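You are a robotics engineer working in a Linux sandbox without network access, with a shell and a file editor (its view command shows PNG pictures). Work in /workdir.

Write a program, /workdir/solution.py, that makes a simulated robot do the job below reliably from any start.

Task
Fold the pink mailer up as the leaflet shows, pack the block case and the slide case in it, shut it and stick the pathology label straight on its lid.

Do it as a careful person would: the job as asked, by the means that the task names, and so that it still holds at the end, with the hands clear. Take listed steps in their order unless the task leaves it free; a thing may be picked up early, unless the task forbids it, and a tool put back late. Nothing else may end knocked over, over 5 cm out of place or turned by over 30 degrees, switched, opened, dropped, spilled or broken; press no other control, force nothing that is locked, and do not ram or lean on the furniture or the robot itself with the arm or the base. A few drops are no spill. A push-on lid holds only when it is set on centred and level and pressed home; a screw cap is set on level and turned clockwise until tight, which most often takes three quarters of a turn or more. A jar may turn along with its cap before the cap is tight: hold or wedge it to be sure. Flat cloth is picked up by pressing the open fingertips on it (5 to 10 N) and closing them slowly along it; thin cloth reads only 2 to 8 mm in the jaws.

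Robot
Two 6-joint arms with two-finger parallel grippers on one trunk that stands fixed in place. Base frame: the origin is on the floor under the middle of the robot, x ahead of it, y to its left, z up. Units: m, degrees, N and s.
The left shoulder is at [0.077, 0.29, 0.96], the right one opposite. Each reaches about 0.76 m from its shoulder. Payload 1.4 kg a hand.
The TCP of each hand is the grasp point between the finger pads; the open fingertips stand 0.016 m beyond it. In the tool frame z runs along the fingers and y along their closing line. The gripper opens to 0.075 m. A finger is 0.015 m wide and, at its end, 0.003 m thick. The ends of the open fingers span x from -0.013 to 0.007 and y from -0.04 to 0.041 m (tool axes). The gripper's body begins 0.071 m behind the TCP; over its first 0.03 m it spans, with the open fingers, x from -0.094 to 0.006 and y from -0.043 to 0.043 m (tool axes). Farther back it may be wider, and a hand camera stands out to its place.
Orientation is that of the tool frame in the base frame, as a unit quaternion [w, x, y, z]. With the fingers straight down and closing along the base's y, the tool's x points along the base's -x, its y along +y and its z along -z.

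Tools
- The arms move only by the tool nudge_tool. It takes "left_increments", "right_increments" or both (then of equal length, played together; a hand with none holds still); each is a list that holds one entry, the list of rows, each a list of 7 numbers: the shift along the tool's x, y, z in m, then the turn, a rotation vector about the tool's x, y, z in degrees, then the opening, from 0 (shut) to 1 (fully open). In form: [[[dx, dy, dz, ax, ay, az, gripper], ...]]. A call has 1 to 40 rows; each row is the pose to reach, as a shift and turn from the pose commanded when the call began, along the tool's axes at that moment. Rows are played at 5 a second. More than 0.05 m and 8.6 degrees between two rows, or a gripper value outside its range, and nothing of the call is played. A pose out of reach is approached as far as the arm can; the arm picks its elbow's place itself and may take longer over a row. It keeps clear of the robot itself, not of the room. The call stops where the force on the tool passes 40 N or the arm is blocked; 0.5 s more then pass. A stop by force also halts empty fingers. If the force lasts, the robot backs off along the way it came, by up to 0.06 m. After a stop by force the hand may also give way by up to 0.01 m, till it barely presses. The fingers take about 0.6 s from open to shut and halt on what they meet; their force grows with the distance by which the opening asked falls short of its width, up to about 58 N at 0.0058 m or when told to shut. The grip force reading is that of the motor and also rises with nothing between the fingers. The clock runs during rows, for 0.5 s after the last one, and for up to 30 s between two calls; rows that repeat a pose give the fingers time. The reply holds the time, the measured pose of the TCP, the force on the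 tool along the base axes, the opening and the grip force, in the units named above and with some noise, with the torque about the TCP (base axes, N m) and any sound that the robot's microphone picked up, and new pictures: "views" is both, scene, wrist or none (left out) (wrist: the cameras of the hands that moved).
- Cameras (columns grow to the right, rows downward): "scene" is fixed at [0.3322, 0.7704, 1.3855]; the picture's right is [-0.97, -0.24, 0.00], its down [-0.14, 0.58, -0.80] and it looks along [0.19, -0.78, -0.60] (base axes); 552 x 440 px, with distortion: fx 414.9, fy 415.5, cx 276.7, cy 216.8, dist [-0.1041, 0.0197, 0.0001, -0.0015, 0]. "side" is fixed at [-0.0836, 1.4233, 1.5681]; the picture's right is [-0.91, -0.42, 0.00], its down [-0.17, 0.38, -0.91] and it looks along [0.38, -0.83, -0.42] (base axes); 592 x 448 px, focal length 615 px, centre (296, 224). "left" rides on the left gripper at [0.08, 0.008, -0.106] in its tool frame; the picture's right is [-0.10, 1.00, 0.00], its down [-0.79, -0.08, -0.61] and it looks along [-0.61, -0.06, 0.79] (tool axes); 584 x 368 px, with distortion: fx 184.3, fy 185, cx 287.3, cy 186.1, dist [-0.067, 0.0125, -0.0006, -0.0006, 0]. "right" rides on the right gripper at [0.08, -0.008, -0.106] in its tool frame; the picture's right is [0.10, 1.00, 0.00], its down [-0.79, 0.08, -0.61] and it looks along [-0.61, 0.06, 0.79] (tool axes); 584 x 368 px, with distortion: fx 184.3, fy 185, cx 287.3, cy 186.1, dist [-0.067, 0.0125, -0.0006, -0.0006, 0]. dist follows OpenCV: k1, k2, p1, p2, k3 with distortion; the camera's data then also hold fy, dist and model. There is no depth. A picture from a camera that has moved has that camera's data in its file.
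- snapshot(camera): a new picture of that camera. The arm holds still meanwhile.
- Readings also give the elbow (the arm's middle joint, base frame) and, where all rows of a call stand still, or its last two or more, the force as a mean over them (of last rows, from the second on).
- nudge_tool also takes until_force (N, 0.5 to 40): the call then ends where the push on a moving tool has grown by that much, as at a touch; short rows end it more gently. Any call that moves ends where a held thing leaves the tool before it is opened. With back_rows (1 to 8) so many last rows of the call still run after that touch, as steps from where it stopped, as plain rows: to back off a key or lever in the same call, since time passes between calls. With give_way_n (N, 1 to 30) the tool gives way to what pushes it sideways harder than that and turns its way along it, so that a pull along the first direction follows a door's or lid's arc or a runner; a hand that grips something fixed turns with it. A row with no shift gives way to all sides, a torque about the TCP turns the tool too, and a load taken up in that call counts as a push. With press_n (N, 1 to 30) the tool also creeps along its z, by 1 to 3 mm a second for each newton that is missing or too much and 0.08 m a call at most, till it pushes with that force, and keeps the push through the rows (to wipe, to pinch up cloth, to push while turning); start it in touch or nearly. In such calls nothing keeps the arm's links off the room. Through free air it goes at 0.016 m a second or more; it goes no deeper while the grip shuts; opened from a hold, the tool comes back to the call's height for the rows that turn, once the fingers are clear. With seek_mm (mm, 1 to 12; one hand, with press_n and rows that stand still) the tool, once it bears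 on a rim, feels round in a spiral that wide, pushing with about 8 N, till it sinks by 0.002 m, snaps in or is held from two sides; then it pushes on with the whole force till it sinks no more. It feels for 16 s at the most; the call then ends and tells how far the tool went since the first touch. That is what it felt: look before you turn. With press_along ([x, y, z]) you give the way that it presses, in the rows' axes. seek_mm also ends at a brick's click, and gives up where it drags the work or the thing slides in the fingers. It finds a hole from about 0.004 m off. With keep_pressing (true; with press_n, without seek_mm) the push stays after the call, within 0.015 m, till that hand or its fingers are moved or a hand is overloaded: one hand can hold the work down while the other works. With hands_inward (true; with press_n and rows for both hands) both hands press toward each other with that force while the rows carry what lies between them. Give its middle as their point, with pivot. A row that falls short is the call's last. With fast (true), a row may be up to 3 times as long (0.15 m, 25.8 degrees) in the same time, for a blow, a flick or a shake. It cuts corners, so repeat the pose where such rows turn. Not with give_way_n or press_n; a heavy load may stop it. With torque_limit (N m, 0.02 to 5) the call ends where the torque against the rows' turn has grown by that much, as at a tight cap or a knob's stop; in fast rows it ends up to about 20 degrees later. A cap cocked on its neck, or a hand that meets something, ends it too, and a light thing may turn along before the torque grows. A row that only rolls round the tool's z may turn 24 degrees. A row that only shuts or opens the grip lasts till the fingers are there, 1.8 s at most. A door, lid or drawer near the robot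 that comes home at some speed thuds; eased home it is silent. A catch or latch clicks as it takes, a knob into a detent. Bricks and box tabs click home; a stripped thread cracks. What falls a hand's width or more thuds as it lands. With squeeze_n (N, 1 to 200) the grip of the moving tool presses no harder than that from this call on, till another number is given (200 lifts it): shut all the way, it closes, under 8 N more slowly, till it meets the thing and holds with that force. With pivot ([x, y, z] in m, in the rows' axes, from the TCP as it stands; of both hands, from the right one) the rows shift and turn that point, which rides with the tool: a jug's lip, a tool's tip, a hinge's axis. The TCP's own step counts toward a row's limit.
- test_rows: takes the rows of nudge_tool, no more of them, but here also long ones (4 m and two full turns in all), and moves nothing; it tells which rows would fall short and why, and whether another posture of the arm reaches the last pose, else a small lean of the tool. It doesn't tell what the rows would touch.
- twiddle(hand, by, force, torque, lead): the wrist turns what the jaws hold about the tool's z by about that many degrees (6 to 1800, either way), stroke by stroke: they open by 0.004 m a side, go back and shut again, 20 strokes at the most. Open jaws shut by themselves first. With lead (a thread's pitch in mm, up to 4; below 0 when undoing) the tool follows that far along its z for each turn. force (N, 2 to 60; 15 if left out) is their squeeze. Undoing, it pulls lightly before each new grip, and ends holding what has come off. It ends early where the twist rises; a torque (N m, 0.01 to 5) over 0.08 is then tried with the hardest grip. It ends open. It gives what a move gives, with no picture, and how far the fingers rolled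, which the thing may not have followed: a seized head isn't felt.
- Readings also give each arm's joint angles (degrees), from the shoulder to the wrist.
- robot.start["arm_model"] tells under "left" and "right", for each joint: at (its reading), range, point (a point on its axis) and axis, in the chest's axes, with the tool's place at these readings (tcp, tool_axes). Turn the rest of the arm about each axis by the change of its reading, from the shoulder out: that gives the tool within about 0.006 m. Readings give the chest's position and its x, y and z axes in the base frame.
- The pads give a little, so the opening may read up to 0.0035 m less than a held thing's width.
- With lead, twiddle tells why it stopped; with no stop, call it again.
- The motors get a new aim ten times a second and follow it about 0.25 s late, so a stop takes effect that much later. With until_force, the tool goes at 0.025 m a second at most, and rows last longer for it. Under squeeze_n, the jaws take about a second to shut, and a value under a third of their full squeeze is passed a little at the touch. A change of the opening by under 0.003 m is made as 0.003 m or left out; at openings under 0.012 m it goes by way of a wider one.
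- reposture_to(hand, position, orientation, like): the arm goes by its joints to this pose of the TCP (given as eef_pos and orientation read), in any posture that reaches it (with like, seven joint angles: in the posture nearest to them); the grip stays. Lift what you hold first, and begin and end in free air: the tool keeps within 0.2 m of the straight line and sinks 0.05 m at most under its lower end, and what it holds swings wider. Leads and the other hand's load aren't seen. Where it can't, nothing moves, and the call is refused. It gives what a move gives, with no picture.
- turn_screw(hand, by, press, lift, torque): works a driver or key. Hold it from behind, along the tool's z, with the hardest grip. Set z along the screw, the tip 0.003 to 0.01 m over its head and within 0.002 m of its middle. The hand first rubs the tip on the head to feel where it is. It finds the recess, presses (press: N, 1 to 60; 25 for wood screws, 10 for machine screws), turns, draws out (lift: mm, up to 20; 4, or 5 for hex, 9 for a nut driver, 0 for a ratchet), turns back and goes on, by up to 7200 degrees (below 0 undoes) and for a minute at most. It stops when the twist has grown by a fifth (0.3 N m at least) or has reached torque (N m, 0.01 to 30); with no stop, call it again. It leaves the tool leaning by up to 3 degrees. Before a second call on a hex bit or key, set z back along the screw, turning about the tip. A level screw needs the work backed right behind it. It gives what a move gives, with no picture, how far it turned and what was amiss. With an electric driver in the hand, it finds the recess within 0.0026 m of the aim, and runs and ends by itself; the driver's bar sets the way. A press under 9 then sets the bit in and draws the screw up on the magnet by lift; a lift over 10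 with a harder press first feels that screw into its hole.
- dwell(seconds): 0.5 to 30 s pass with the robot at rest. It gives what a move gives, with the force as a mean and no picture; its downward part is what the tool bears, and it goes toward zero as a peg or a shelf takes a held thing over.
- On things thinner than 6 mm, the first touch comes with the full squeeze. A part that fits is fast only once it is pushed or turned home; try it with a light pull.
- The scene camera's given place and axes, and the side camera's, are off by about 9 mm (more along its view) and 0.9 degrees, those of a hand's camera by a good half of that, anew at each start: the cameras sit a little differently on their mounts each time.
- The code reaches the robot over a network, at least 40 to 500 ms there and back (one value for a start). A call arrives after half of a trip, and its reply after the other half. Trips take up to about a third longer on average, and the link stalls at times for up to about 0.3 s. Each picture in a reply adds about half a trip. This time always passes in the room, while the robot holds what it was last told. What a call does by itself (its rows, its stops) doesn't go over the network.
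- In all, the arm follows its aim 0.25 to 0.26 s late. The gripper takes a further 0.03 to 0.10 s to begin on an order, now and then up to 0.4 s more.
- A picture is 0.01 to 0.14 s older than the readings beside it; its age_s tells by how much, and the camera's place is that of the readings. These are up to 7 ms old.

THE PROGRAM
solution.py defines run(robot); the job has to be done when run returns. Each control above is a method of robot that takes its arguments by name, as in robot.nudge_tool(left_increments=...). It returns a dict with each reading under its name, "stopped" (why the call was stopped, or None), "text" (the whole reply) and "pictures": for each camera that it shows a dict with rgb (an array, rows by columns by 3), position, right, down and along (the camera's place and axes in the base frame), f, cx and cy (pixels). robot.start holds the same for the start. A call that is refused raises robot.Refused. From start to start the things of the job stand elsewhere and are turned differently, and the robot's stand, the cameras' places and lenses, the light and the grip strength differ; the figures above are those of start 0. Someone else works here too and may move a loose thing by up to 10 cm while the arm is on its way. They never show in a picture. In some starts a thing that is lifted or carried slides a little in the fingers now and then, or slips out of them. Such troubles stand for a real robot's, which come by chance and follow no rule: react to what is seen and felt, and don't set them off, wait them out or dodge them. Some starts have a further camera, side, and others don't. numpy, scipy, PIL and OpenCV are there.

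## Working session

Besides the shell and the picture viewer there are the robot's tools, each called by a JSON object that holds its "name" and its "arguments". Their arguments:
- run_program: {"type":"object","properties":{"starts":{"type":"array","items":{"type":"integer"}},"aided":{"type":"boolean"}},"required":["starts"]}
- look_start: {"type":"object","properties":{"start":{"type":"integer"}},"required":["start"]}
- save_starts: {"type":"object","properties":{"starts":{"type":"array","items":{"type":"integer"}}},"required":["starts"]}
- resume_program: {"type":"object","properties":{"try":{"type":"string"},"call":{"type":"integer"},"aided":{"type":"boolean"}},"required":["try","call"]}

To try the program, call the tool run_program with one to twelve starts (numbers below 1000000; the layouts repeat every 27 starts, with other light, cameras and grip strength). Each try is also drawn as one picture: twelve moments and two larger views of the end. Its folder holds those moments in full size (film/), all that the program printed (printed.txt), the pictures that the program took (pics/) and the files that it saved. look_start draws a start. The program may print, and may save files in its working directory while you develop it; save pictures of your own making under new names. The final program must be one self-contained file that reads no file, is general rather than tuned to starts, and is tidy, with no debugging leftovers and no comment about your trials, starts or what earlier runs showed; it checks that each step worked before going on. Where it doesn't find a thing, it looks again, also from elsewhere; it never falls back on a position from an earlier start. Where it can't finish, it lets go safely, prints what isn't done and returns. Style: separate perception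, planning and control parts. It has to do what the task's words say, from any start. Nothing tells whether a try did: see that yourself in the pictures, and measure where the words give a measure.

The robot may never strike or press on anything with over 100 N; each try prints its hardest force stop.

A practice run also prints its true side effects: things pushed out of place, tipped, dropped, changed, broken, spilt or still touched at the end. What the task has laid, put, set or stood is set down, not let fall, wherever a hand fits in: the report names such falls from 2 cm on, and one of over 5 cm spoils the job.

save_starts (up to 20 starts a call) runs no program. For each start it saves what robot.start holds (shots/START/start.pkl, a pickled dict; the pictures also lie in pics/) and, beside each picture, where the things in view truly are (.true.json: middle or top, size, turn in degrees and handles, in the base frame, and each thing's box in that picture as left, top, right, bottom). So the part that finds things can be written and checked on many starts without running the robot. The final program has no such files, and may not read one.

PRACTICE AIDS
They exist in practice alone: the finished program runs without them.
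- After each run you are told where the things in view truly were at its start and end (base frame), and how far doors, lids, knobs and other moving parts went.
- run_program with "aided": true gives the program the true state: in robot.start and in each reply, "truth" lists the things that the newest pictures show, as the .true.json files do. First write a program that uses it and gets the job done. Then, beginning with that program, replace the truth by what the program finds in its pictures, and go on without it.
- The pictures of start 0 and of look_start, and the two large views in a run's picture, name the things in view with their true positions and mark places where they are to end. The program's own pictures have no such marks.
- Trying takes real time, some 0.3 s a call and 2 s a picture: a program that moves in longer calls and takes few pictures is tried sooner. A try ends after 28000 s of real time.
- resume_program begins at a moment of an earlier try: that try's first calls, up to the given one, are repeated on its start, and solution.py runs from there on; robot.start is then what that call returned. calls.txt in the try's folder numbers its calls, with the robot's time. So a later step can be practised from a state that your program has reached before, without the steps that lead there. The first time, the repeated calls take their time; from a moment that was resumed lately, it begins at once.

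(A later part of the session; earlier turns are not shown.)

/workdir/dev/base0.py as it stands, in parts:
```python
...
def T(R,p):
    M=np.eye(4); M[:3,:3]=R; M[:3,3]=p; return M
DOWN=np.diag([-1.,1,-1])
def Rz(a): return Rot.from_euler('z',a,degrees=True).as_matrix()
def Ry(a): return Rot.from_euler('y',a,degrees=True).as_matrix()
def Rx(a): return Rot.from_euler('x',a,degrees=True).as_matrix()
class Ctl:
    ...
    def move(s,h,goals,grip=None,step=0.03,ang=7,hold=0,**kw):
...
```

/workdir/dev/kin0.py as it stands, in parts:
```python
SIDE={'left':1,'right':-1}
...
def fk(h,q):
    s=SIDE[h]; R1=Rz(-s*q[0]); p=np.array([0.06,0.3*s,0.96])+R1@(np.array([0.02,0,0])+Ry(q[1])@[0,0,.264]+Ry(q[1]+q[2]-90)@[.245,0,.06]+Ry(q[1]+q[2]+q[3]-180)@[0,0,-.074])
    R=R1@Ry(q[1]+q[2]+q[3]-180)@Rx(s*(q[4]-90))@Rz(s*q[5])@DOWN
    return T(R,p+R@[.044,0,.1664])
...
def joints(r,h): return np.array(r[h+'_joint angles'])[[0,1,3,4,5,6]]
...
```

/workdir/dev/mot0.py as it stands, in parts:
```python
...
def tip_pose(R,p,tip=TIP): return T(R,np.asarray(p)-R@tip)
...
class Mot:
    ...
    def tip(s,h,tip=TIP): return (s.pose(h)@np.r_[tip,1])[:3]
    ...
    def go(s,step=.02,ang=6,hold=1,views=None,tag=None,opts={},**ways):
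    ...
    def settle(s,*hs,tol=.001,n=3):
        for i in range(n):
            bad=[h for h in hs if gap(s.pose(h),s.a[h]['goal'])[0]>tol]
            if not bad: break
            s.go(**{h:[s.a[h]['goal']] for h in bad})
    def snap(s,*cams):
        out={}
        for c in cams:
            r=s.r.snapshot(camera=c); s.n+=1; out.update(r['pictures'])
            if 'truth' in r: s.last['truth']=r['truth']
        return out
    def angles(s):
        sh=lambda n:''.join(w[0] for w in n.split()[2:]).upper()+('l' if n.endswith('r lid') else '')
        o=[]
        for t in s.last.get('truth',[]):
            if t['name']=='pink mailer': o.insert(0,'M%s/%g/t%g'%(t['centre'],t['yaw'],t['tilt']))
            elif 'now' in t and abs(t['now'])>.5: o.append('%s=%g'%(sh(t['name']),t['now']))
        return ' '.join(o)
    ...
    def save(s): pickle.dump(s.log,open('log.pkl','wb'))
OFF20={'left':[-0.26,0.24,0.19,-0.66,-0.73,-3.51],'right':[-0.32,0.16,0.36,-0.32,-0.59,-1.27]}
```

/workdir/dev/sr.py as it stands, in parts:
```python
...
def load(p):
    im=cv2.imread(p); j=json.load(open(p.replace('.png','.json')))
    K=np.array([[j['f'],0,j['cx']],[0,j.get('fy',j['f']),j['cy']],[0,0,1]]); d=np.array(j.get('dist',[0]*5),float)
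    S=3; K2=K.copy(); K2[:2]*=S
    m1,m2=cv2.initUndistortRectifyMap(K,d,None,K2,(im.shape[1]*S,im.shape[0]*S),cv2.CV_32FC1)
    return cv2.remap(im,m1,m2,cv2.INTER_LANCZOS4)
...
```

```bash
cd /workdir; cat $(ls -d runs/* | tail -1)/printed.txt | sed 's/M\[0.389, 0.033, 0.741\]\/-87\/t0//'
```

```text
/workdir/runs/007_start20 True
1 park L tip[-394.2 -102.7 223.1] e[-1.4 -2.1 -0.9] F[1.1 -1.5 -0.8] w0.0 R tip[446.6 -144.4 221.1] e[0.6 0.1 -2.9] F[-0.8 -1.4 -1.2] w0.0 
2 above R tip[178.6 99.2 81.0] e[-1.4 -0.8 1.0] F[0.5 -3.4 -1.0] w0.0 
3 z20 R tip[182.7 99.8 20.4] e[2.7 -0.2 0.4] F[-0.7 0.3 0.8] w0.0 
4 z10 R tip[179.4 96.4 6.6] e[-0.6 -3.6 -3.4] F[1.1 -0.4 0.6] w0.0 
5 z8 R tip[181.6 104.4 10.3] e[1.6 4.4 2.3] F[0.4 -0.5 -0.4] w0.0 
6 z6 R tip[179.0 100.8 7.0] e[-1.0 0.8 1.0] F[0.7 0.3 1.2] w0.0 
7 z4 R tip[182.0 99.5 2.7] e[2.0 -0.5 -1.3] F[-0.4 -1.8 -0.3] w0.0 
8 z2 R tip[180.1 97.4 -0.4] e[0.1 -2.6 -2.4] F[0.5 -2.1 1.1] w0.0 
9 z0 R tip[181.5 101.5 0.4] e[1.5 1.5 0.4] F[-0.1 1.1 0.3] w0.0 
10 z-2 R tip[179.9 98.5 -2.8] e[-0.1 -1.5 -0.8] F[0.0 0.8 4.7] w0.0 
11 z-4 R tip[181.8 99.6 -2.8] e[1.8 -0.4 1.2] F[1.0 -2.2 2.8] w0.0 
12 z-8 R tip[179.3 99.0 -2.4] e[-0.7 -1.0 5.6] F[0.6 -4.3 3.3] w0.0 
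13 up R tip[180.6 97.9 13.0] e[0.6 -2.1 -7.0] F[-0.5 0.6 -1.3] w0.0 
14 dn R tip[180.5 99.6 2.7] e[0.5 -0.4 0.7] F[-0.3 0.4 0.4] w0.0 
15 F3 R tip[180.4 97.4 -2.4] e[0.4 -2.6 -4.4] F[1.1 -2.9 3.2] w0.0 
      qerr [ 0.1   1.68 -0.46 -0.07 -0.44 -0.64] [ 0.    -0.444 -0.225  0.003  0.005 -0.   ]
16 F6 R tip[179.4 96.7 -3.1] e[-0.6 -3.3 -5.1] F[0.6 -1.7 5.7] w0.0 
      qerr [-0.    2.53  0.03 -0.09 -0.4  -0.64] [ 0.    -0.444 -0.225  0.004  0.004 -0.   ]
17 F10 R tip[180.2 97.0 -3.1] e[0.2 -3.0 -5.1] F[-0.5 -2.4 8.7] w0.0 
      qerr [ 0.1   3.81  0.68 -0.1  -0.48 -0.64] [ 0.    -0.444 -0.225  0.004  0.004 -0.   ]
18 F15 R tip[180.5 96.0 -4.3] e[0.5 -4.0 -6.3] F[-0.6 -0.3 13.3] w0.0 
      qerr [ 0.1   5.31  1.39 -0.12 -0.57 -0.64] [ 0.    -0.443 -0.223  0.005  0.004 -0.   ]
19 F20 R tip[180.6 95.6 -5.1] e[0.6 -4.4 -7.1] F[0.5 -0.6 18.7] w0.0 
      qerr [ 0.1   6.81  2.21 -0.15 -0.67 -0.64] [ 0.    -0.442 -0.223  0.005  0.004 -0.   ]
20 F10 R tip[181.1 96.8 -3.9] e[1.1 -3.2 -5.9] F[-0.6 -2.3 11.0] w0.0 
      qerr [ 0.2   3.71  0.68 -0.1  -0.48 -0.64] [ 0.    -0.443 -0.224  0.004  0.004 -0.   ]
21 F0 R tip[180.4 97.6 -2.0] e[0.4 -2.4 -4.0] F[0.4 -1.4 2.0] w0.0 
      qerr [ 0.1   0.72 -0.85 -0.16 -0.38 -0.54] [ 0.    -0.444 -0.225  0.003  0.005 -0.   ]
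22 up R tip[180.7 100.2 77.4] e[0.7 0.2 -2.6] F[0.2 0.1 -1.5] w0.0 
24 above L tip[-23.7 -1.2 77.5] e[-3.7 -1.2 -2.5] F[-1.3 -0.6 0.5] w0.0 
25 z20 L tip[-22.7 -4.1 18.3] e[-2.7 -4.1 -1.7] F[0.4 1.1 1.1] w0.0 
26 z10 L tip[-21.3 -1.8 10.5] e[-1.3 -1.8 0.5] F[-0.4 0.4 1.6] w0.0 
27 z8 L tip[-20.7 -0.7 8.8] e[-0.7 -0.7 0.8] F[-0.3 0.1 0.9] w0.0 
28 z6 L tip[-22.2 -1.3 5.5] e[-2.2 -1.3 -0.5] F[-0.6 -0.5 0.9] w0.0 
29 z4 L tip[-21.4 -0.5 4.0] e[-1.4 -0.5 0.0] F[0.1 0.9 1.1] w0.0 
30 z2 L tip[-22.2 0.9 3.4] e[-2.2 0.9 1.4] F[0.1 0.6 2.4] w0.0 
31 z0 L tip[-20.2 -0.2 3.5] e[-0.2 -0.2 3.5] F[-1.7 -0.4 5.0] w0.0 
32 z-2 L tip[-22.1 0.9 2.8] e[-2.1 0.9 4.8] F[-2.1 -1.3 5.5] w0.0 
33 z-4 L tip[-20.7 -0.7 2.5] e[-0.7 -0.7 6.5] F[-1.2 -0.9 7.3] w0.0 
34 z-8 L tip[-22.6 0.4 1.8] e[-2.6 0.4 9.8] F[-2.9 -2.9 10.1] w0.0 
35 up L tip[-18.6 1.4 20.0] e[1.4 1.4 -0.0] F[-0.1 -0.1 -0.2] w0.0 
36 dn L tip[-22.3 -3.9 3.0] e[-2.3 -3.9 1.0] F[-1.2 -0.4 4.4] w0.0 
37 F3 L tip[-23.9 -2.6 2.6] e[-3.9 -2.6 0.6] F[-2.9 -3.6 7.8] w0.0 
      qerr [-0.17  2.42 -0.5  -0.6  -0.56 -0.67] [ 0.    -0.381 -0.232 -0.056 -0.005  0.001]
38 F6 L tip[-24.0 -2.8 2.4] e[-4.0 -2.8 0.4] F[-3.2 -3.7 10.5] w0.0 
      qerr [-0.17  3.16  0.21  0.24 -0.47 -0.67] [ 0.    -0.38  -0.232 -0.056 -0.005  0.001]
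39 F10 L tip[-24.9 -3.3 1.8] e[-4.9 -3.3 -0.2] F[-1.4 -3.2 14.0] w0.0 
      qerr [-0.17  4.18  1.    1.45 -0.46 -0.57] [-0.    -0.38  -0.23  -0.054 -0.004  0.001]
40 F15 L tip[-25.1 -3.6 1.2] e[-5.1 -3.6 -0.8] F[-0.9 -2.3 18.8] w0.0 
      qerr [-0.17  5.48  1.86  3.34 -0.32 -0.57] [ 0.    -0.379 -0.23  -0.054 -0.004  0.001]
41 F20 L tip[-25.9 -4.4 0.1] e[-5.9 -4.4 -1.9] F[-1.0 -2.1 23.7] w0.0 
      qerr [-0.17  6.58  3.12  4.53 -0.18 -0.47] [ 0.    -0.378 -0.227 -0.051 -0.004  0.001]
42 F10 L tip[-23.0 -3.7 2.0] e[-3.0 -3.7 0.0] F[-2.4 -2.5 16.8] w0.0 
      qerr [-0.37  3.98  1.5   0.95 -0.36 -0.57] [ 0.    -0.38  -0.23  -0.054 -0.005  0.001]
43 F0 L tip[-22.7 -2.9 2.8] e[-2.7 -2.9 0.8] F[-3.0 -3.8 11.0] w0.0 
      qerr [-0.27  1.28 -0.22 -2.73 -0.54 -0.67] [ 0.    -0.381 -0.232 -0.054 -0.005  0.001]
44 drag0 L tip[-22.7 -3.6 2.2] e[-2.7 -3.6 0.2] F[-1.7 -0.9 16.1] w0.0 
45 drag L tip[-25.0 -1.3 1.7] e[-5.0 -21.3 -0.3] F[-2.4 -6.0 12.6] w0.0 
46 twist L tip[-24.7 -0.9 1.9] e[-4.7 -20.9 -0.1] F[-2.6 -4.3 14.4] w0.0 
48 up L tip[-21.0 -0.8 79.2] e[-1.0 -0.8 -0.8] F[-0.5 0.0 -0.6] w0.0 M[0.391, 0.033, 0.741]/-87/t0
```

```bash
cd /workdir; cat > dev/e5.py <<'E'
def run(robot):
    c=Ctl(robot); data=[]
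    for h in SIDE: c.move(h,[T(DOWN,[.27,.42*SIDE[h],.98])])
    for h,q0 in(('right',np.array([30,55,50,60,85,0.])),('left',np.array([10,35,90,40,100,20.]))):
        c.move(h,[fk(h,q0)],hold=2)
        seq=list(np.arange(.25,3.1,.25))+list(np.arange(2.75,-3.1,-.25))+[-2,-1,0,1,2,3,2,1,0,-1,-2,-3,0,3,0,-3,1,-3]
        for d in seq:
            q=q0+d*np.array([1,1,-1,1,1,1]); r=c.move(h,[fk(h,q)],hold=1); data.append((h,q,joints(r,h),r[h+'_eef_pos'],'step'))
        for rate in(.1,.25,.5,1,2):
          for sg in(1,-1):
            ds=np.arange(-3+rate,3+1e-6,rate)*sg; ds=ds[-40:]
            r=c.move(h,[fk(h,q0+d*np.array([1,1,-1,1,1,1])) for d in ds]); q=q0+ds[-1]*np.array([1,1,-1,1,1,1]); data.append((h,q,joints(r,h),r[h+'_eef_pos'],f'ramp{rate}'))
            r=robot.dwell(seconds=.5); data.append((h,q,joints(r,h),r[h+'_eef_pos'],'wait'))
        r=robot.dwell(seconds=10); data.append((h,q,joints(r,h),r[h+'_eef_pos'],'wait10'))
        c.move(h,[T(DOWN,[.27,.42*SIDE[h],.98])])
    pickle.dump(data,open('data.pkl','wb'))
E
cat dev/base0.py dev/kin0.py dev/e5.py > solution.py
```

```text
(no output)
```

{"name": "run_program", "arguments": {"starts": [20], "aided": true}}

```text
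start 20: the program ran to its end; ended at 285 s after 156 calls; force stops 0; side effects: none; picture: runs/008_start20/film.png
truly, at the start (base frame, m): pink mailer middle [0.389, 0.033, 0.741], turned -87.0 degrees; block case middle [0.563, -0.236, 0.758], turned -87.0 degrees; pink mailer inside top [0.393, 0.034, 0.743], turned -87.0 degrees; slide case middle [0.491, -0.24, 0.757], turned -87.0 degrees; pathology label middle [0.664, -0.231, 0.823], turned -87.0 degrees; pink mailer front wall middle [0.306, 0.029, 0.741], turned to 0.0 degrees (shut 90.0, open 0.0); pink mailer left front ear middle [0.303, 0.132, 0.741], turned to -0.0 degrees (shut 90.0, open 0.0); pink mailer right front ear middle [0.312, -0.073, 0.741], turned to -0.0 degrees (shut 90.0, open 0.0); pink mailer left outer wall middle [0.384, 0.148, 0.741], turned to -0.0 degrees (shut 90.0, open 0.0); pink mailer right outer wall middle [0.395, -0.081, 0.741], turned to -0.0 degrees (shut 90.0, open 0.0); pink mailer right inner wall middle [0.398, -0.15, 0.741], turned to -0.0 degrees (shut 90.0, open 0.0); pink mailer left wall top middle [0.382, 0.183, 0.741], turned to -0.0 degrees (shut 90.0, open 0.0); pink mailer right wall top middle [0.396, -0.116, 0.741], turned to -0.0 degrees (shut 90.0, open 0.0); pink mailer back wall middle [0.472, 0.037, 0.741], turned to -0.0 degrees (shut 90.0, open 0.0); pink mailer left inner wall middle [0.38, 0.217, 0.741], turned to -0.0 degrees (shut 90.0, open 0.0); pink mailer left back ear middle [0.466, 0.14, 0.741], turned to 0.0 degrees (shut 90.0, open 0.0)
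truly, at the end (base frame, m): pink mailer middle [0.389, 0.033, 0.741], turned -87.0 degrees; block case middle [0.563, -0.236, 0.758], turned -87.0 degrees; pink mailer inside top [0.393, 0.034, 0.743], turned -87.0 degrees; slide case middle [0.491, -0.24, 0.757], turned -87.0 degrees; pathology label middle [0.664, -0.231, 0.823], turned -87.0 degrees; pink mailer left inner wall middle [0.38, 0.217, 0.741], turned to -0.0 degrees (shut 90.0, open 0.0); pink mailer left wall top middle [0.382, 0.183, 0.741], turned to -0.0 degrees (shut 90.0, open 0.0); pink mailer left front ear middle [0.303, 0.132, 0.741], turned to -0.0 degrees (shut 90.0, open 0.0); pink mailer left outer wall middle [0.384, 0.148, 0.741], turned to -0.0 degrees (shut 90.0, open 0.0); pink mailer right inner wall middle [0.398, -0.15, 0.741], turned to -0.0 degrees (shut 90.0, open 0.0); pink mailer right wall top middle [0.396, -0.116, 0.741], turned to -0.0 degrees (shut 90.0, open 0.0); pink mailer left back ear middle [0.466, 0.14, 0.741], turned to 0.0 degrees (shut 90.0, open 0.0); pink mailer right front ear middle [0.312, -0.073, 0.741], turned to -0.0 degrees (shut 90.0, open 0.0); pink mailer right outer wall middle [0.395, -0.081, 0.741], turned to -0.0 degrees (shut 90.0, open 0.0)
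truly, parts that move: pink mailer front wall turns from 90 (shut) to 0 (open) degrees: 0 at the start, 0 to 0 on the way, 0 at the end; pink mailer left front ear turns from 90 (shut) to 0 (open) degrees: -0 at the start, -0 to -0 on the way, -0 at the end; pink mailer right front ear turns from 90 (shut) to 0 (open) degrees: -0 at the start, -0 to -0 on the way, -0 at the end; pink mailer left outer wall turns from 90 (shut) to 0 (open) degrees: -0 at the start, -0 to -0 on the way, -0 at the end; pink mailer right outer wall turns from 90 (shut) to 0 (open) degrees: -0 at the start, -0 to -0 on the way, -0 at the end; pink mailer right inner wall turns from 90 (shut) to 0 (open) degrees: -0 at the start, -0 to -0 on the way, -0 at the end; pink mailer left wall top turns from 90 (shut) to 0 (open) degrees: -0 at the start, -0 to -0 on the way, -0 at the end; pink mailer right wall top turns from 90 (shut) to 0 (open) degrees: -0 at the start, -0 to -0 on the way, -0 at the end
```

```bash
cd /workdir; python3 - <<'E'
import pickle,numpy as np
d=pickle.load(open('runs/008_start20/data.pkl','rb')); n=len(d)//2
f=lambda v:' '.join('%4.1f'%x for x in v)
for a,b in zip(d[:n],d[n:]):
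    print('%5.2f'%(a[1][0]-30),a[4][:7],f((a[1]-a[2])*[1,1,-1,1,1,1]),'|',f((b[1]-b[2])*[1,1,-1,1,1,1]))
E
```

```text
 0.25 step  0.4  1.5  1.0  1.0 -0.2  0.2 |  0.2  1.1  0.7 -0.9  0.5  0.6
 0.50 step  0.4  1.8  1.3  1.3 -0.1  0.3 |  0.3  1.1  0.8 -0.7  0.6  0.7
 0.75 step  0.6  1.5  1.2  1.0  0.2  0.5 |  0.2  1.1  0.8 -0.5  0.5  0.6
 1.00 step  0.5  1.4  1.2  0.8  0.4  0.6 |  0.5  1.4  1.1 -0.2  0.7  0.7
 1.25 step  0.4  1.5  1.1  0.9  0.2  0.3 |  0.4  1.1  0.8  0.0  0.8  0.6
 1.50 step  0.6  1.8  1.5  1.1  0.4  0.4 |  0.2  1.3  0.9  0.3  0.5  0.4
 1.75 step  0.8  1.8  1.4  0.9  0.5  0.6 |  0.4  1.5  1.2  0.5  0.8  0.6
 2.00 step  0.5  1.7  1.4  1.0  0.5  0.7 |  0.4  1.3  1.1  0.7  0.6  0.5
 2.25 step  0.6  1.0  0.4  0.4  0.5  0.6 |  0.3  1.5  1.2  1.0  0.7  0.6
 2.50 step  0.6  1.3  0.6  0.6  0.7  0.6 |  0.4  1.6  1.5  1.2  0.6  0.6
 2.75 step  0.5  1.5  0.9  0.8  0.5  0.4 |  0.4  1.2  1.0  0.6  0.8  0.4
 3.00 step  0.5  1.4  1.0  0.7  0.6  0.6 |  0.4  1.4  1.1  0.9  0.7  0.7
 2.75 step  0.2  0.9 -0.2 -0.1  0.3  0.4 |  0.1  1.1  0.8  0.6  0.2  0.1
 2.50 step  0.1  0.5 -0.5 -0.5  0.1  0.2 | -0.2  0.9  0.6  0.4  0.0  0.0
 2.25 step -0.0  0.4 -0.8 -0.8 -0.0 -0.0 | -0.2  0.6  0.3  0.1 -0.2 -0.2
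 2.00 step -0.2  0.1 -1.0 -0.9 -0.3 -0.3 | -0.4  0.3  0.1 -0.1 -0.4 -0.5
 1.75 step -0.4 -0.1 -1.1 -1.0 -0.5 -0.5 | -0.3  0.1 -0.2 -0.2 -0.5 -0.4
 1.50 step -0.5 -0.4 -1.3 -1.1 -0.7 -0.8 | -0.5 -0.1 -0.3 -0.5 -0.7 -0.5
 1.25 step -0.2 -0.6 -0.6 -0.6 -0.5 -0.4 | -0.3 -0.4 -0.2 -0.6 -0.5 -0.6
 1.00 step -0.5 -0.9 -0.6 -0.6 -0.6 -0.6 | -0.5 -0.6 -0.4 -0.7 -0.7 -0.7
 0.75 step -0.4 -1.0 -0.8 -0.8 -0.7 -0.8 | -0.4 -0.9 -0.7 -1.0 -0.5 -0.6
 0.50 step -0.4 -1.3 -1.0 -1.0 -0.6 -0.5 | -0.5 -1.1 -0.6 -0.8 -0.5 -0.7
 0.25 step -0.4 -1.5 -0.8 -0.9 -0.8 -0.7 | -0.4 -1.2 -0.8 -1.0 -0.5 -0.6
 0.00 step -0.5 -1.8 -1.1 -1.0 -0.9 -0.6 | -0.5 -1.5 -1.1 -1.2 -0.7 -0.7
-0.25 step -0.4 -2.0 -1.2 -1.2 -0.5 -0.7 | -0.6 -1.8 -0.8 -0.9 -0.8 -0.6
-0.50 step -0.5 -2.2 -1.5 -1.3 -0.7 -0.5 | -0.3 -1.7 -0.7 -0.6 -0.6 -0.7
-0.75 step -0.4 -2.0 -0.6 -0.6 -0.5 -0.8 | -0.6 -1.8 -1.0 -0.8 -0.8 -0.8
-1.00 step -0.5 -2.2 -0.9 -1.0 -0.7 -0.8 | -0.4 -1.4 -0.4 -0.5 -0.4 -0.6
-1.25 step -0.4 -2.1 -1.1 -1.1 -0.5 -0.8 | -0.6 -1.6 -0.7 -0.8 -0.5 -0.6
-1.50 step -0.5 -2.4 -1.4 -1.5 -0.7 -0.6 | -0.5 -1.6 -0.9 -1.0 -0.7 -0.5
-1.75 step -0.6 -1.6 -0.6 -0.8 -0.7 -0.8 | -0.6 -1.8 -1.0 -1.0 -0.8 -0.8
-2.00 step -0.6 -1.7 -0.7 -0.9 -0.8 -0.7 | -0.5 -1.7 -0.9 -1.1 -0.7 -0.6
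-2.25 step -0.4 -2.0 -1.0 -1.1 -0.5 -0.6 | -0.3 -1.9 -1.0 -1.0 -0.3 -0.4
-2.50 step -0.5 -2.2 -1.2 -1.4 -0.8 -0.5 | -0.4 -1.4 -0.6 -0.6 -0.5 -0.4
-2.75 step -0.4 -1.8 -0.5 -0.6 -0.7 -0.8 | -0.2 -1.5 -0.8 -0.9 -0.5 -0.6
-3.00 step -0.4 -2.0 -0.7 -0.9 -0.8 -0.6 | -0.3 -1.7 -0.9 -0.9 -0.5 -0.4
-2.00 step  0.2 -1.0  0.3  0.0  0.1  0.3 |  0.3 -0.7  0.1  0.1  0.4  0.5
-1.00 step  0.3  0.0  1.3  1.0  0.6  0.4 |  0.4  0.3  1.1  1.0  0.5  0.8
 0.00 step  0.4  0.9  0.9  0.8  0.7  0.4 |  0.4  1.2  0.9  1.0  0.6  0.8
 1.00 step  0.2  1.2  0.5  0.5  0.3  0.3 |  0.5  1.4  1.6  1.2  0.8  1.0
 2.00 step  0.2  1.3  0.9  1.0  0.4  0.3 |  0.6  1.5  1.5  1.3  0.8  1.0
 3.00 step  0.5  1.3  0.9  0.9  0.8  0.5 |  0.3  1.3  1.3  1.0  0.6  0.8
 2.00 step -0.2  0.3 -0.1  0.0 -0.2 -0.5 | -0.4  0.3  0.3 -0.1 -0.5 -0.2
 1.00 step -0.3 -0.6 -0.5 -0.5 -0.6 -0.6 | -0.3 -0.6 -0.6 -0.7 -0.7 -0.6
 0.00 step -0.3 -1.5 -0.8 -1.1 -0.6 -0.6 | -0.4 -1.6 -0.4 -0.7 -0.8 -0.7
-1.00 step -0.3 -2.2 -0.7 -0.9 -0.6 -0.6 | -0.4 -1.3 -0.1 -0.3 -0.7 -0.8
-2.00 step -0.4 -1.6 -0.2 -0.6 -0.6 -0.8 | -0.3 -1.4 -0.4 -0.5 -0.8 -0.7
-3.00 step -0.5 -1.7 -0.3 -0.3 -0.7 -0.8 | -0.5 -1.3 -0.5 -0.7 -0.8 -0.9
 0.00 step -0.1  1.1  0.5  1.1  0.6  0.2 |  0.2  1.5  1.1  1.0  0.7  1.0
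 3.00 step -0.2  0.6  0.2  0.6  0.5  0.4 |  0.3  1.4  1.5  1.2  1.0  1.1
 0.00 step -0.3 -2.2 -1.4 -1.2 -1.0 -1.1 |  0.0 -1.3 -0.0 -0.6 -0.7 -0.5
-3.00 step -0.2 -1.4 -0.5 -0.5 -0.9 -1.1 |  0.0 -1.3 -0.8 -0.9 -0.8 -0.6
 1.00 step -0.1  1.1  0.6  0.7  0.5  0.5 |  0.5  1.0  0.5  0.8  0.9  1.2
-3.00 step -0.1 -2.1 -1.0 -1.1 -1.0 -0.7 |  0.0 -1.5 -0.9 -1.1 -0.8 -0.5
 3.00 ramp0.1  0.6  1.1  0.6  0.6  0.6  0.6 |  0.6  1.4  1.2  1.0  0.8  0.7
 3.00 wait  0.6  1.1  0.5  0.4  0.6  0.6 |  0.5  1.3  1.2  1.0  0.8  0.7
-3.00 ramp0.1 -0.4 -2.0 -0.9 -0.9 -0.6 -0.7 | -0.5 -1.8 -1.2 -1.3 -0.6 -0.5
-3.00 wait -0.4 -2.0 -0.9 -0.9 -0.6 -0.5 | -0.5 -1.8 -1.2 -1.3 -0.6 -0.5
 3.00 ramp0.2  0.5  1.5  1.4  1.3  0.6  0.5 |  0.7  1.6  1.6  1.3  0.9  1.1
 3.00 wait  0.5  1.5  1.4  1.3  0.5  0.4 |  0.6  1.5  1.6  1.3  0.7  0.9
-3.00 ramp0.2 -0.5 -1.8 -0.9 -1.2 -0.8 -0.5 | -0.4 -1.7 -0.9 -1.1 -0.4 -0.7
-3.00 wait -0.5 -1.7 -0.9 -1.0 -0.8 -0.4 | -0.3 -1.7 -0.9 -1.1 -0.4 -0.7
 3.00 ramp0.5  0.3  1.4  1.0  1.0  0.6  0.6 |  0.4  1.2  1.2  1.2  0.7  1.0
 3.00 wait  0.2  1.4  1.0  0.8  0.4  0.5 |  0.4  1.1  1.1  1.1  0.5  0.9
-3.00 ramp0.5 -0.5 -2.2 -1.2 -1.1 -0.9 -0.9 | -0.4 -1.4 -0.7 -1.0 -0.6 -0.6
-3.00 wait -0.5 -2.1 -1.1 -0.9 -0.8 -0.8 | -0.4 -1.2 -0.4 -0.7 -0.5 -0.4
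 3.00 ramp1  0.3  1.3  1.0  0.8  0.8  0.8 |  0.4  1.2  1.2  1.3  1.1  1.1
 3.00 wait  0.2  1.2  0.6  0.3  0.4  0.4 |  0.4  1.1  0.8  0.8  0.6  0.7
-3.00 ramp1 -0.4 -2.0 -0.8 -0.8 -1.0 -0.9 | -0.6 -1.7 -1.0 -1.2 -1.1 -1.0
-3.00 wait -0.3 -2.0 -0.7 -0.7 -0.7 -0.6 | -0.6 -1.7 -0.8 -0.8 -0.6 -0.6
 3.00 ramp2  0.1  2.0  2.4  2.3  1.0  1.0 |  0.2  1.3  1.8  1.8  1.1  1.2
 3.00 wait  0.0  1.6  1.7  1.3  0.2  0.5 |  0.1  1.1  1.4  1.1  0.5  0.6
-3.00 ramp2 -0.3 -1.5 -0.1 -1.1 -1.5 -1.2 | -0.4 -1.3 -0.6 -1.1 -1.2 -1.1
-3.00 wait -0.2 -1.0  0.4 -0.2 -0.8 -0.6 | -0.4 -1.3 -0.6 -0.8 -0.5 -0.5
-3.00 wait10 -0.2 -0.9  0.6 -0.1 -0.7 -0.6 | -0.3 -1.2 -0.4 -0.7 -0.5 -0.5
```

```bash
cd /workdir
cat > dev/e6.py <<'E'
def run(robot):
    m=Mot(robot,OFF20); B=m.B=T(Rz(-87),[.389,.033,.740])
    W=lambda x,y,z:(B@[x/1e3,y/1e3,z/1e3,1])[:3]
    m.go(left=[dict(M=T(DOWN,[.27,.42,.98]),g=0)],right=[dict(M=T(DOWN,[.27,-.42,.98]),g=.5)])
    RL=Rz(-45)@Ry(-25)@DOWN; RR=Rz(3)@Rx(15)@DOWN; tp=np.array([.002,-.0188,.016])
    P=lambda x,y,z:tip_pose(RR,W(x,y,z),tp)
    m.go(left=[tip_pose(RL,W(-20,0,80)),tip_pose(RL,W(-20,0,15))],right=[P(230,-25,80),P(230,-25,12)])
    m.go(left=[dict(M=tip_pose(RL,W(-20,0,2)),n=3),dict(F=[0,0,-12],n=2)],right=[dict(M=P(228,-25,-4),n=4)],tag='down',views='both')
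    for x,z in((218,-4),(208,-4),(198,-3),(194,2),(194,8),(192,16),(190,26),(186,38)):
        m.go(right=[P(x,-25,z)],step=.004,tag=f'{x},{z}',views='wrist'); print('     pad',(np.linalg.inv(B)@np.r_[m.tip('right',tp),1])[:3]*1e3)
    m.snap('scene')
    m.go(right=[P(240,-25,30)],step=.01,tag='away',views='both')
    m.save()
E
cat > dev/film.py <<'E'
import sys,glob,cv2,numpy as np,os
# film.py [run] pattern... : montage of the run's pictures
run=sorted(glob.glob('runs/*'))[-1]; a=sys.argv[1:]
if a and os.path.isdir('runs/'+a[0]): run='runs/'+a.pop(0)
fs=[f for p in (a or ['pics/*']) for f in sorted(glob.glob(f'{run}/{p}.png' if '/' in p else f'{run}/pics/{p}.png')) if not os.path.basename(f).startswith('000_')]
fs=fs[-12:] if len(fs)>12 else fs; ims=[]
for f in fs:
    im=cv2.imread(f)
    if 'left' in f or 'right' in f: im=im[::-1,::-1].copy()
    im=(255*(im/255.)**.75).astype(np.uint8); s=min(584/im.shape[1],440/im.shape[0]); im=cv2.resize(im,None,fx=s,fy=s,interpolation=cv2.INTER_AREA)
    t=np.zeros((440,584,3),np.uint8); t[:im.shape[0],:im.shape[1]]=im; cv2.putText(t,os.path.basename(f)[:-4],(4,16),0,.55,(0,255,255),2); ims.append(t)
nc=3 if len(ims)>4 else 2
while len(ims)%nc: ims.append(ims[0]*0)
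rows=[np.hstack(ims[i:i+nc]) for i in range(0,len(ims),nc)]; rows=[r[:np.nonzero(r.any((1,2)))[0].max()+1] for r in rows]
cv2.imwrite('v/a.png',np.vstack(rows)); print(run,len(fs))
E
cat dev/base0.py dev/kin0.py dev/mot0.py dev/e6.py > solution.py
```

```text
(no output)
```

{"name": "run_program", "arguments": {"starts": [20], "aided": true}}

```text
start 20: the program ran to its end; ended at 30 s after 13 calls; force stops 0; side effects: post box is still touched; picture: runs/009_start20/film.png
truly, at the start (base frame, m): pink mailer middle [0.389, 0.033, 0.741], turned -87.0 degrees; block case middle [0.563, -0.236, 0.758], turned -87.0 degrees; pink mailer inside top [0.393, 0.034, 0.743], turned -87.0 degrees; slide case middle [0.491, -0.24, 0.757], turned -87.0 degrees; pathology label middle [0.664, -0.231, 0.823], turned -87.0 degrees; pink mailer front wall middle [0.306, 0.029, 0.741], turned to 0.0 degrees (shut 90.0, open 0.0); pink mailer left front ear middle [0.303, 0.132, 0.741], turned to -0.0 degrees (shut 90.0, open 0.0); pink mailer right front ear middle [0.312, -0.073, 0.741], turned to -0.0 degrees (shut 90.0, open 0.0); pink mailer left outer wall middle [0.384, 0.148, 0.741], turned to -0.0 degrees (shut 90.0, open 0.0); pink mailer right outer wall middle [0.395, -0.081, 0.741], turned to -0.0 degrees (shut 90.0, open 0.0); pink mailer right inner wall middle [0.398, -0.15, 0.741], turned to -0.0 degrees (shut 90.0, open 0.0); pink mailer left wall top middle [0.382, 0.183, 0.741], turned to -0.0 degrees (shut 90.0, open 0.0); pink mailer right wall top middle [0.396, -0.116, 0.741], turned to -0.0 degrees (shut 90.0, open 0.0); pink mailer back wall middle [0.472, 0.037, 0.741], turned to -0.0 degrees (shut 90.0, open 0.0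); pink mailer left inner wall middle [0.38, 0.217, 0.741], turned to -0.0 degrees (shut 90.0, open 0.0); pink mailer left back ear middle [0.466, 0.14, 0.741], turned to 0.0 degrees (shut 90.0, open 0.0)
truly, at the end (base frame, m): pink mailer middle [0.389, 0.033, 0.741], turned -87.0 degrees; block case middle [0.563, -0.236, 0.758], turned -87.0 degrees; pink mailer inside top [0.393, 0.034, 0.743], turned -87.0 degrees; slide case middle [0.491, -0.24, 0.757], turned -87.0 degrees; pathology label middle [0.664, -0.231, 0.823], turned -87.0 degrees; pink mailer right inner wall middle [0.398, -0.15, 0.742], turned to -0.2 degrees (shut 90.0, open 0.0); pink mailer front wall middle [0.307, 0.03, 0.741], turned to 0.0 degrees (shut 90.0, open 0.0); pink mailer left outer wall middle [0.384, 0.148, 0.742], turned to 0.0 degrees (shut 90.0, open 0.0); pink mailer right wall top middle [0.396, -0.116, 0.742], turned to -0.3 degrees (shut 90.0, open 0.0); pink mailer back wall middle [0.472, 0.037, 0.741], turned to 0.0 degrees (shut 90.0, open 0.0); pink mailer left front ear middle [0.303, 0.132, 0.742], turned to 0.0 degrees (shut 90.0, open 0.0); pink mailer left back ear middle [0.466, 0.14, 0.742], turned to 0.0 degrees (shut 90.0, open 0.0); pink mailer right outer wall middle [0.395, -0.081, 0.742], turned to 0.3 degrees (shut 90.0, open 0.0); pink mailer left wall top middle [0.382, 0.183, 0.742], turned to -0.0 degrees (shut 90.0, open 0.0); pink mailer right front ear middle [0.312, -0.073, 0.742], turned to 0.0 degrees (shut 90.0, open 0.0); pink mailer right back ear middle [0.475, -0.065, 0.742], turned to 0.0 degrees (shut 90.0, open 0.0)
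truly, parts that move: pink mailer front wall turns from 90 (shut) to 0 (open) degrees: 0 at the start, 0 to 0 on the way, 0 at the end; pink mailer left front ear turns from 90 (shut) to 0 (open) degrees: -0 at the start, -0 to -0 on the way, 0 at the end; pink mailer right front ear turns from 90 (shut) to 0 (open) degrees: -0 at the start, -0 to -0 on the way, 0 at the end; pink mailer left outer wall turns from 90 (shut) to 0 (open) degrees: -0 at the start, -0 to -0 on the way, 0 at the end; pink mailer right outer wall turns from 90 (shut) to 0 (open) degrees: -0 at the start, -0 to 5.4 on the way, 0.3 at the end; pink mailer right inner wall turns from 90 (shut) to 0 (open) degrees: -0 at the start, -0.2 to 10.9 on the way, -0.2 at the end; pink mailer left wall top turns from 90 (shut) to 0 (open) degrees: -0 at the start, -0 to -0 on the way, -0 at the end; pink mailer right wall top turns from 90 (shut) to 0 (open) degrees: -0 at the start, -0.3 to 11.4 on the way, -0.3 at the end
3 down L tip[-23.8 -2.7 1.3] e[-3.8 -2.7 -0.7] F[-0.9 -0.8 21.2] w0.0 R tip[211.5 -26.5 2.3] e[1.7 -1.5 1.4] F[2.1 1.8 3.8] w37.5 M[0.389, 0.033, 0.741]/-87/t0
4 218,-4 R tip[210.2 -25.7 2.2] e[10.4 -0.7 1.3] F[3.9 -2.2 4.2] w37.5 M[0.389, 0.033, 0.741]/-87/t0
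     pad [228.4863 -25.8709  -2.2035]
5 208,-4 R tip[199.8 -24.9 1.6] e[10.0 0.1 0.8] F[3.3 -2.7 4.5] w37.5 M[0.389, 0.033, 0.741]/-87/t0
     pad [218.097  -25.0377  -2.6792]
6 198,-3 R tip[193.6 -24.4 2.0] e[13.8 0.6 0.1] F[4.8 -1.4 2.1] w37.7 M[0.389, 0.033, 0.741]/-87/t0
     pad [211.9436 -24.4659  -2.1245]
7 194,2 R tip[193.0 -24.5 2.4] e[17.2 0.5 -4.4] F[4.5 1.0 -1.5] w37.7 M[0.389, 0.033, 0.741]/-87/t0
     pad [211.3955 -24.6187  -1.4707]
8 194,8 R tip[193.2 -24.1 7.8] e[17.4 0.9 -5.1] F[5.5 1.2 -1.4] w37.7 M[0.389, 0.033, 0.741]/-87/t0 ROW=1.8
     pad [211.6333 -24.2484   3.8934]
9 192,16 R tip[192.3 -24.7 14.7] e[18.4 0.3 -6.2] F[5.1 1.6 -0.1] w38.0 M[0.389, 0.033, 0.741]/-87/t0 RIW=2.8 RWT=3.1 ROW=2.6
     pad [210.6831 -24.893   10.9123]
10 190,26 R tip[190.3 -24.0 25.5] e[18.5 1.0 -5.4] F[5.5 1.0 -0.9] w37.7 M[0.389, 0.033, 0.741]/-87/t0 RIW=6 RWT=6.3 ROW=4.1
     pad [208.7576 -24.1541  21.6875]
11 186,38 R tip[185.8 -23.9 38.6] e[17.9 1.1 -4.3] F[4.7 1.2 -0.3] w37.7 M[0.389, 0.033, 0.741]/-87/t0 RIW=10.9 RWT=11.3 ROW=5.3
     pad [204.1828 -24.0292  34.8414]
13 away R tip[220.8 -28.4 32.1] e[-1.1 -3.4 -2.7] F[-0.2 1.6 -0.4] w37.5 M[0.389, 0.033, 0.741]/-87/t0
```

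```bash
cd /workdir; cat > dev/e7.py <<'E'
def run(robot):
    m=Mot(robot,OFF20); B=m.B=T(Rz(-87),[.389,.033,.740])
    W=lambda x,y,z:(B@[x/1e3,y/1e3,z/1e3,1])[:3]
    m.go(left=[dict(M=T(DOWN,[.27,.42,.98]),g=0)],right=[dict(M=T(DOWN,[.27,-.42,.98]),g=0)])
    RL=Rz(-60)@Ry(-25)@DOWN
    P=lambda y,z,t=12:tip_pose(Rz(3)@Ry(-t)@Rz(90)@DOWN,W(40,y,z))
    m.go(left=[tip_pose(RL,W(-115,10,80)),tip_pose(RL,W(-115,10,15))],right=[P(-124,80),P(-124,12)])
    m.go(left=[dict(M=tip_pose(RL,W(-70,30,15)),n=3),dict(M=tip_pose(RL,W(-70,30,2)),n=3),dict(F=[0,0,-10],n=2)],tag='down',views='both')
    A=lambda a,r,o=0,t=12:P(-51.5-r*np.cos(np.radians(a))-o*np.sin(np.radians(a)),1.3+r*np.sin(np.radians(a))-o*np.cos(np.radians(a)),t)
    m.go(right=[dict(M=P(-124,-4),n=4),P(-100,-4)],step=.004,tag='edge')
    m.go(right=[A(10,50),A(20,52),A(30,54)],step=.004,tag='lift',views='both')
    m.go(right=[A(20,56,0,30),A(30,50,4,30)],step=.004,tag='under',views='both')
    for a in(45,60,75,90,105,120,135,150,165):
        m.go(right=[A(b,52,4,30 if b<100 else 20) for b in np.linspace(a-30,a,4)],step=.008,tag=f'fold{a}',views='wrist' if a in(45,90,135) else None)
        m.go(right=[A(b,52,4,30 if b<100 else 20) for b in np.linspace(a-10,max(a-100,12),8)],step=.008,tag=f'  rel')
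        m.last=robot.dwell(seconds=4); m.n+=1; print('        ',m.angles())
        m.go(right=[A(b,52,4,30 if b<100 else 20) for b in np.linspace(max(a-100,12),a-15,5)],step=.008)
    m.go(right=[A(b,52,4,30 if b<100 else 20) for b in np.linspace(150,30,10)],step=.008,tag='end',views='both')
    for i in range(3): m.last=robot.dwell(seconds=30); m.n+=1; print('        ',m.angles())
    m.save()
E
cat dev/base0.py dev/kin0.py dev/mot0.py dev/e7.py > solution.py
```

```text
(no output)
```

{"name": "run_program", "arguments": {"starts": [20], "aided": true}}

```text
start 20: the program ran to its end; ended at 245 s after 46 calls; force stops 0; side effects: post box is still touched; picture: runs/010_start20/film.png
truly, at the start (base frame, m): pink mailer middle [0.389, 0.033, 0.741], turned -87.0 degrees; block case middle [0.563, -0.236, 0.758], turned -87.0 degrees; pink mailer inside top [0.393, 0.034, 0.743], turned -87.0 degrees; slide case middle [0.491, -0.24, 0.757], turned -87.0 degrees; pathology label middle [0.664, -0.231, 0.823], turned -87.0 degrees; pink mailer front wall middle [0.306, 0.029, 0.741], turned to 0.0 degrees (shut 90.0, open 0.0); pink mailer left front ear middle [0.303, 0.132, 0.741], turned to -0.0 degrees (shut 90.0, open 0.0); pink mailer right front ear middle [0.312, -0.073, 0.741], turned to -0.0 degrees (shut 90.0, open 0.0); pink mailer left outer wall middle [0.384, 0.148, 0.741], turned to -0.0 degrees (shut 90.0, open 0.0); pink mailer right outer wall middle [0.395, -0.081, 0.741], turned to -0.0 degrees (shut 90.0, open 0.0); pink mailer right inner wall middle [0.398, -0.15, 0.741], turned to -0.0 degrees (shut 90.0, open 0.0); pink mailer left wall top middle [0.382, 0.183, 0.741], turned to -0.0 degrees (shut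 90.0, open 0.0); pink mailer right wall top middle [0.396, -0.116, 0.741], turned to -0.0 degrees (shut 90.0, open 0.0); pink mailer back wall middle [0.472, 0.037, 0.741], turned to -0.0 degrees (shut 90.0, open 0.0); pink mailer left inner wall middle [0.38, 0.217, 0.741], turned to -0.0 degrees (shut 90.0, open 0.0); pink mailer left back ear middle [0.466, 0.14, 0.741], turned to 0.0 degrees (shut 90.0, open 0.0)
truly, at the end (base frame, m): pink mailer middle [0.39, 0.032, 0.741], turned -88.0 degrees; block case middle [0.563, -0.236, 0.758], turned -87.0 degrees; pink mailer inside top [0.394, 0.033, 0.743], turned -88.0 degrees; slide case middle [0.491, -0.24, 0.757], turned -87.0 degrees; pathology label middle [0.664, -0.231, 0.823], turned -87.0 degrees; pink mailer left outer wall middle [0.385, 0.147, 0.741], turned to 0.0 degrees (shut 90.0, open 0.0); pink mailer left back ear middle [0.467, 0.138, 0.741], turned to 0.0 degrees (shut 90.0, open 0.0); pink mailer left wall top middle [0.383, 0.182, 0.742], turned to -0.0 degrees (shut 90.0, open 0.0); pink mailer back wall middle [0.473, 0.036, 0.741], turned to 0.0 degrees (shut 90.0, open 0.0); pink mailer left front ear middle [0.304, 0.131, 0.741], turned to 0.0 degrees (shut 90.0, open 0.0); pink mailer left inner wall middle [0.382, 0.216, 0.742], turned to -0.0 degrees (shut 90.0, open 0.0); pink mailer front wall middle [0.307, 0.029, 0.742], turned to -0.0 degrees (shut 90.0, open 0.0); pink mailer right front ear middle [0.313, -0.073, 0.742], turned to -0.0 degrees (shut 90.0, open 0.0); pink mailer left lid wing middle [0.55, 0.135, 0.741], turned to 0.0 degrees (shut 90.0, open 0.0); pink mailer lid middle [0.554, 0.04, 0.742], turned to -0.0 degrees (shut 90.0, open 0.0); pink mailer right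 outer wall middle [0.395, -0.082, 0.742], turned to -0.0 degrees (shut 90.0, open 0.0)
truly, parts that move: pink mailer front wall turns from 90 (shut) to 0 (open) degrees: 0 at the start, 0 to 0 on the way, -0 at the end; pink mailer left front ear turns from 90 (shut) to 0 (open) degrees: -0 at the start, -0 to -0 on the way, 0 at the end; pink mailer right front ear turns from 90 (shut) to 0 (open) degrees: -0 at the start, -0 to -0 on the way, -0 at the end; pink mailer left outer wall turns from 90 (shut) to 0 (open) degrees: -0 at the start, -0 to -0 on the way, 0 at the end; pink mailer right outer wall turns from 90 (shut) to 0 (open) degrees: -0 at the start, -0 to -0 on the way, -0 at the end; pink mailer right inner wall turns from 90 (shut) to 0 (open) degrees: -0 at the start, -0 to -0 on the way, -0 at the end; pink mailer left wall top turns from 90 (shut) to 0 (open) degrees: -0 at the start, -0 to -0 on the way, -0 at the end; pink mailer right wall top turns from 90 (shut) to 0 (open) degrees: -0 at the start, -0 to -0 on the way, -0 at the end
, 0.033, 0.741]/-87/t0
20   rel R tip[43.1 -104.4 5.7] e[3.1 -1.2 -2.5] F[0.1 0.2 0.6] w0.0 M[0.389, 0.033, 0.741]/-87/t0
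         M[0.389, 0.033, 0.741]/-87/t0
   >> 23 right hand out of reach, approached as far as the arm can: row 7 (row 7: the arm would meet the other arm; short by 0.006 m and 5.0 degrees)
23 fold105 R tip[40.4 -45.2 52.4] e[0.4 -3.3 -0.2] F[1.4 -1.3 -0.4] w0.0 M[0.389, 0.033, 0.741]/-87/t0
24   rel R tip[44.3 -104.4 3.6] e[4.3 -1.2 -4.6] F[0.2 -0.4 1.8] w0.0 M[0.389, 0.033, 0.741]/-87/t0
         M[0.389, 0.033, 0.741]/-87/t0
   >> 27 right hand out of reach, approached as far as the arm can: row 6 (row 6: the arm would meet the other arm; short by 0.009 m and 1.0 degrees)
27 fold120 R tip[42.2 -44.2 51.9] e[2.2 -15.2 3.6] F[1.0 -2.4 0.7] w0.0 M[0.389, 0.033, 0.741]/-87/t0
28   rel R tip[49.2 -116.2 15.3] e[9.2 -14.5 -0.1] F[-0.1 1.1 1.1] w0.0 M[0.389, 0.033, 0.741]/-87/t0
         M[0.389, 0.033, 0.741]/-87/t0
   >> 31 right hand out of reach, approached as far as the arm can: row 5 (row 5: the arm would meet the other arm; short by 0.007 m and 0.0 degrees)
31 fold135 R tip[47.8 -49.7 54.4] e[7.8 -32.2 13.5] F[1.7 -0.7 0.0] w0.0 M[0.389, 0.033, 0.741]/-87/t0
32   rel R tip[48.7 -128.2 36.3] e[8.7 -31.9 8.4] F[-0.2 0.4 0.0] w0.0 M[0.389, 0.033, 0.741]/-87/t0
         M[0.389, 0.033, 0.741]/-87/t0
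   >> 35 right hand out of reach, approached as far as the arm can: row 5 (row 5: the arm would meet the other arm; short by 0.003 m and 0.0 degrees)
35 fold150 R tip[48.0 -49.6 54.6] e[8.0 -41.2 23.8] F[1.4 -1.2 -0.5] w0.0 M[0.389, 0.033, 0.741]/-87/t0
36   rel R tip[50.7 -128.7 56.0] e[10.7 -40.7 17.4] F[-0.6 -0.1 0.8] w0.0 M[0.389, 0.033, 0.741]/-87/t0
         M[0.389, 0.033, 0.741]/-87/t0
   >> 39 right hand out of reach, approached as far as the arm can: row 5 (row 5: the arm would meet the other arm; short by 0.006 m and 0.0 degrees)
39 fold165 R tip[48.6 -49.2 56.9] e[8.6 -46.9 38.3] F[1.3 -0.5 1.4] w0.0 M[0.389, 0.033, 0.741]/-87/t0
40   rel R tip[46.8 -125.2 81.0] e[6.8 -48.1 34.2] F[-1.0 1.4 0.3] w0.0 M[0.389, 0.033, 0.741]/-87/t0
         M[0.389, 0.033, 0.741]/-87/t0
   >> 43 right hand out of reach, approached as far as the arm can: row 16 (row 16: the arm would meet the robot's body; short by 0.004 m and 0.0 degrees)
43 end R tip[49.7 -135.3 72.5] e[9.7 -36.8 48.6] F[-0.6 0.6 1.9] w0.0 M[0.389, 0.033, 0.741]/-87/t0
         M[0.389, 0.033, 0.741]/-87/t0
         M[0.39, 0.033, 0.741]/-87/t0
         M[0.39, 0.032, 0.741]/-88/t0
```

```bash
cd /workdir; head -8 runs/010*/printed.txt; python3 dev/film.py
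```

```text
3 down L tip[-73.8 25.5 0.5] e[-3.8 -4.5 -1.5] F[-0.4 -0.1 14.9] w0.0 M[0.389, 0.033, 0.741]/-87/t0
4 edge R tip[43.2 -120.6 -5.6] e[3.2 -20.6 -1.6] F[1.6 -5.6 3.3] w0.0 M[0.389, 0.033, 0.741]/-87/t0
5 lift R tip[40.6 -99.9 24.9] e[0.6 -1.6 -3.4] F[-0.3 -0.8 -1.4] w0.0 M[0.389, 0.033, 0.741]/-87/t0
6 under R tip[44.9 -102.7 17.3] e[4.9 -5.9 -5.5] F[0.7 0.1 0.4] w0.0 M[0.389, 0.033, 0.741]/-87/t0
7 fold45 R tip[39.7 -91.1 31.8] e[-0.3 0.0 -3.4] F[-0.2 -0.1 -1.9] w0.0 M[0.389, 0.033, 0.741]/-87/t0
8   rel R tip[42.0 -104.4 6.6] e[2.0 -1.2 -1.6] F[-0.1 0.1 0.9] w0.0 M[0.389, 0.033, 0.741]/-87/t0
         M[0.389, 0.033, 0.741]/-87/t0
11 fold60 R tip[42.1 -81.6 42.5] e[2.1 -0.7 -1.8] F[0.2 -1.1 -1.2] w0.0 M[0.389, 0.033, 0.741]/-87/t0
runs/010_start20 11
```

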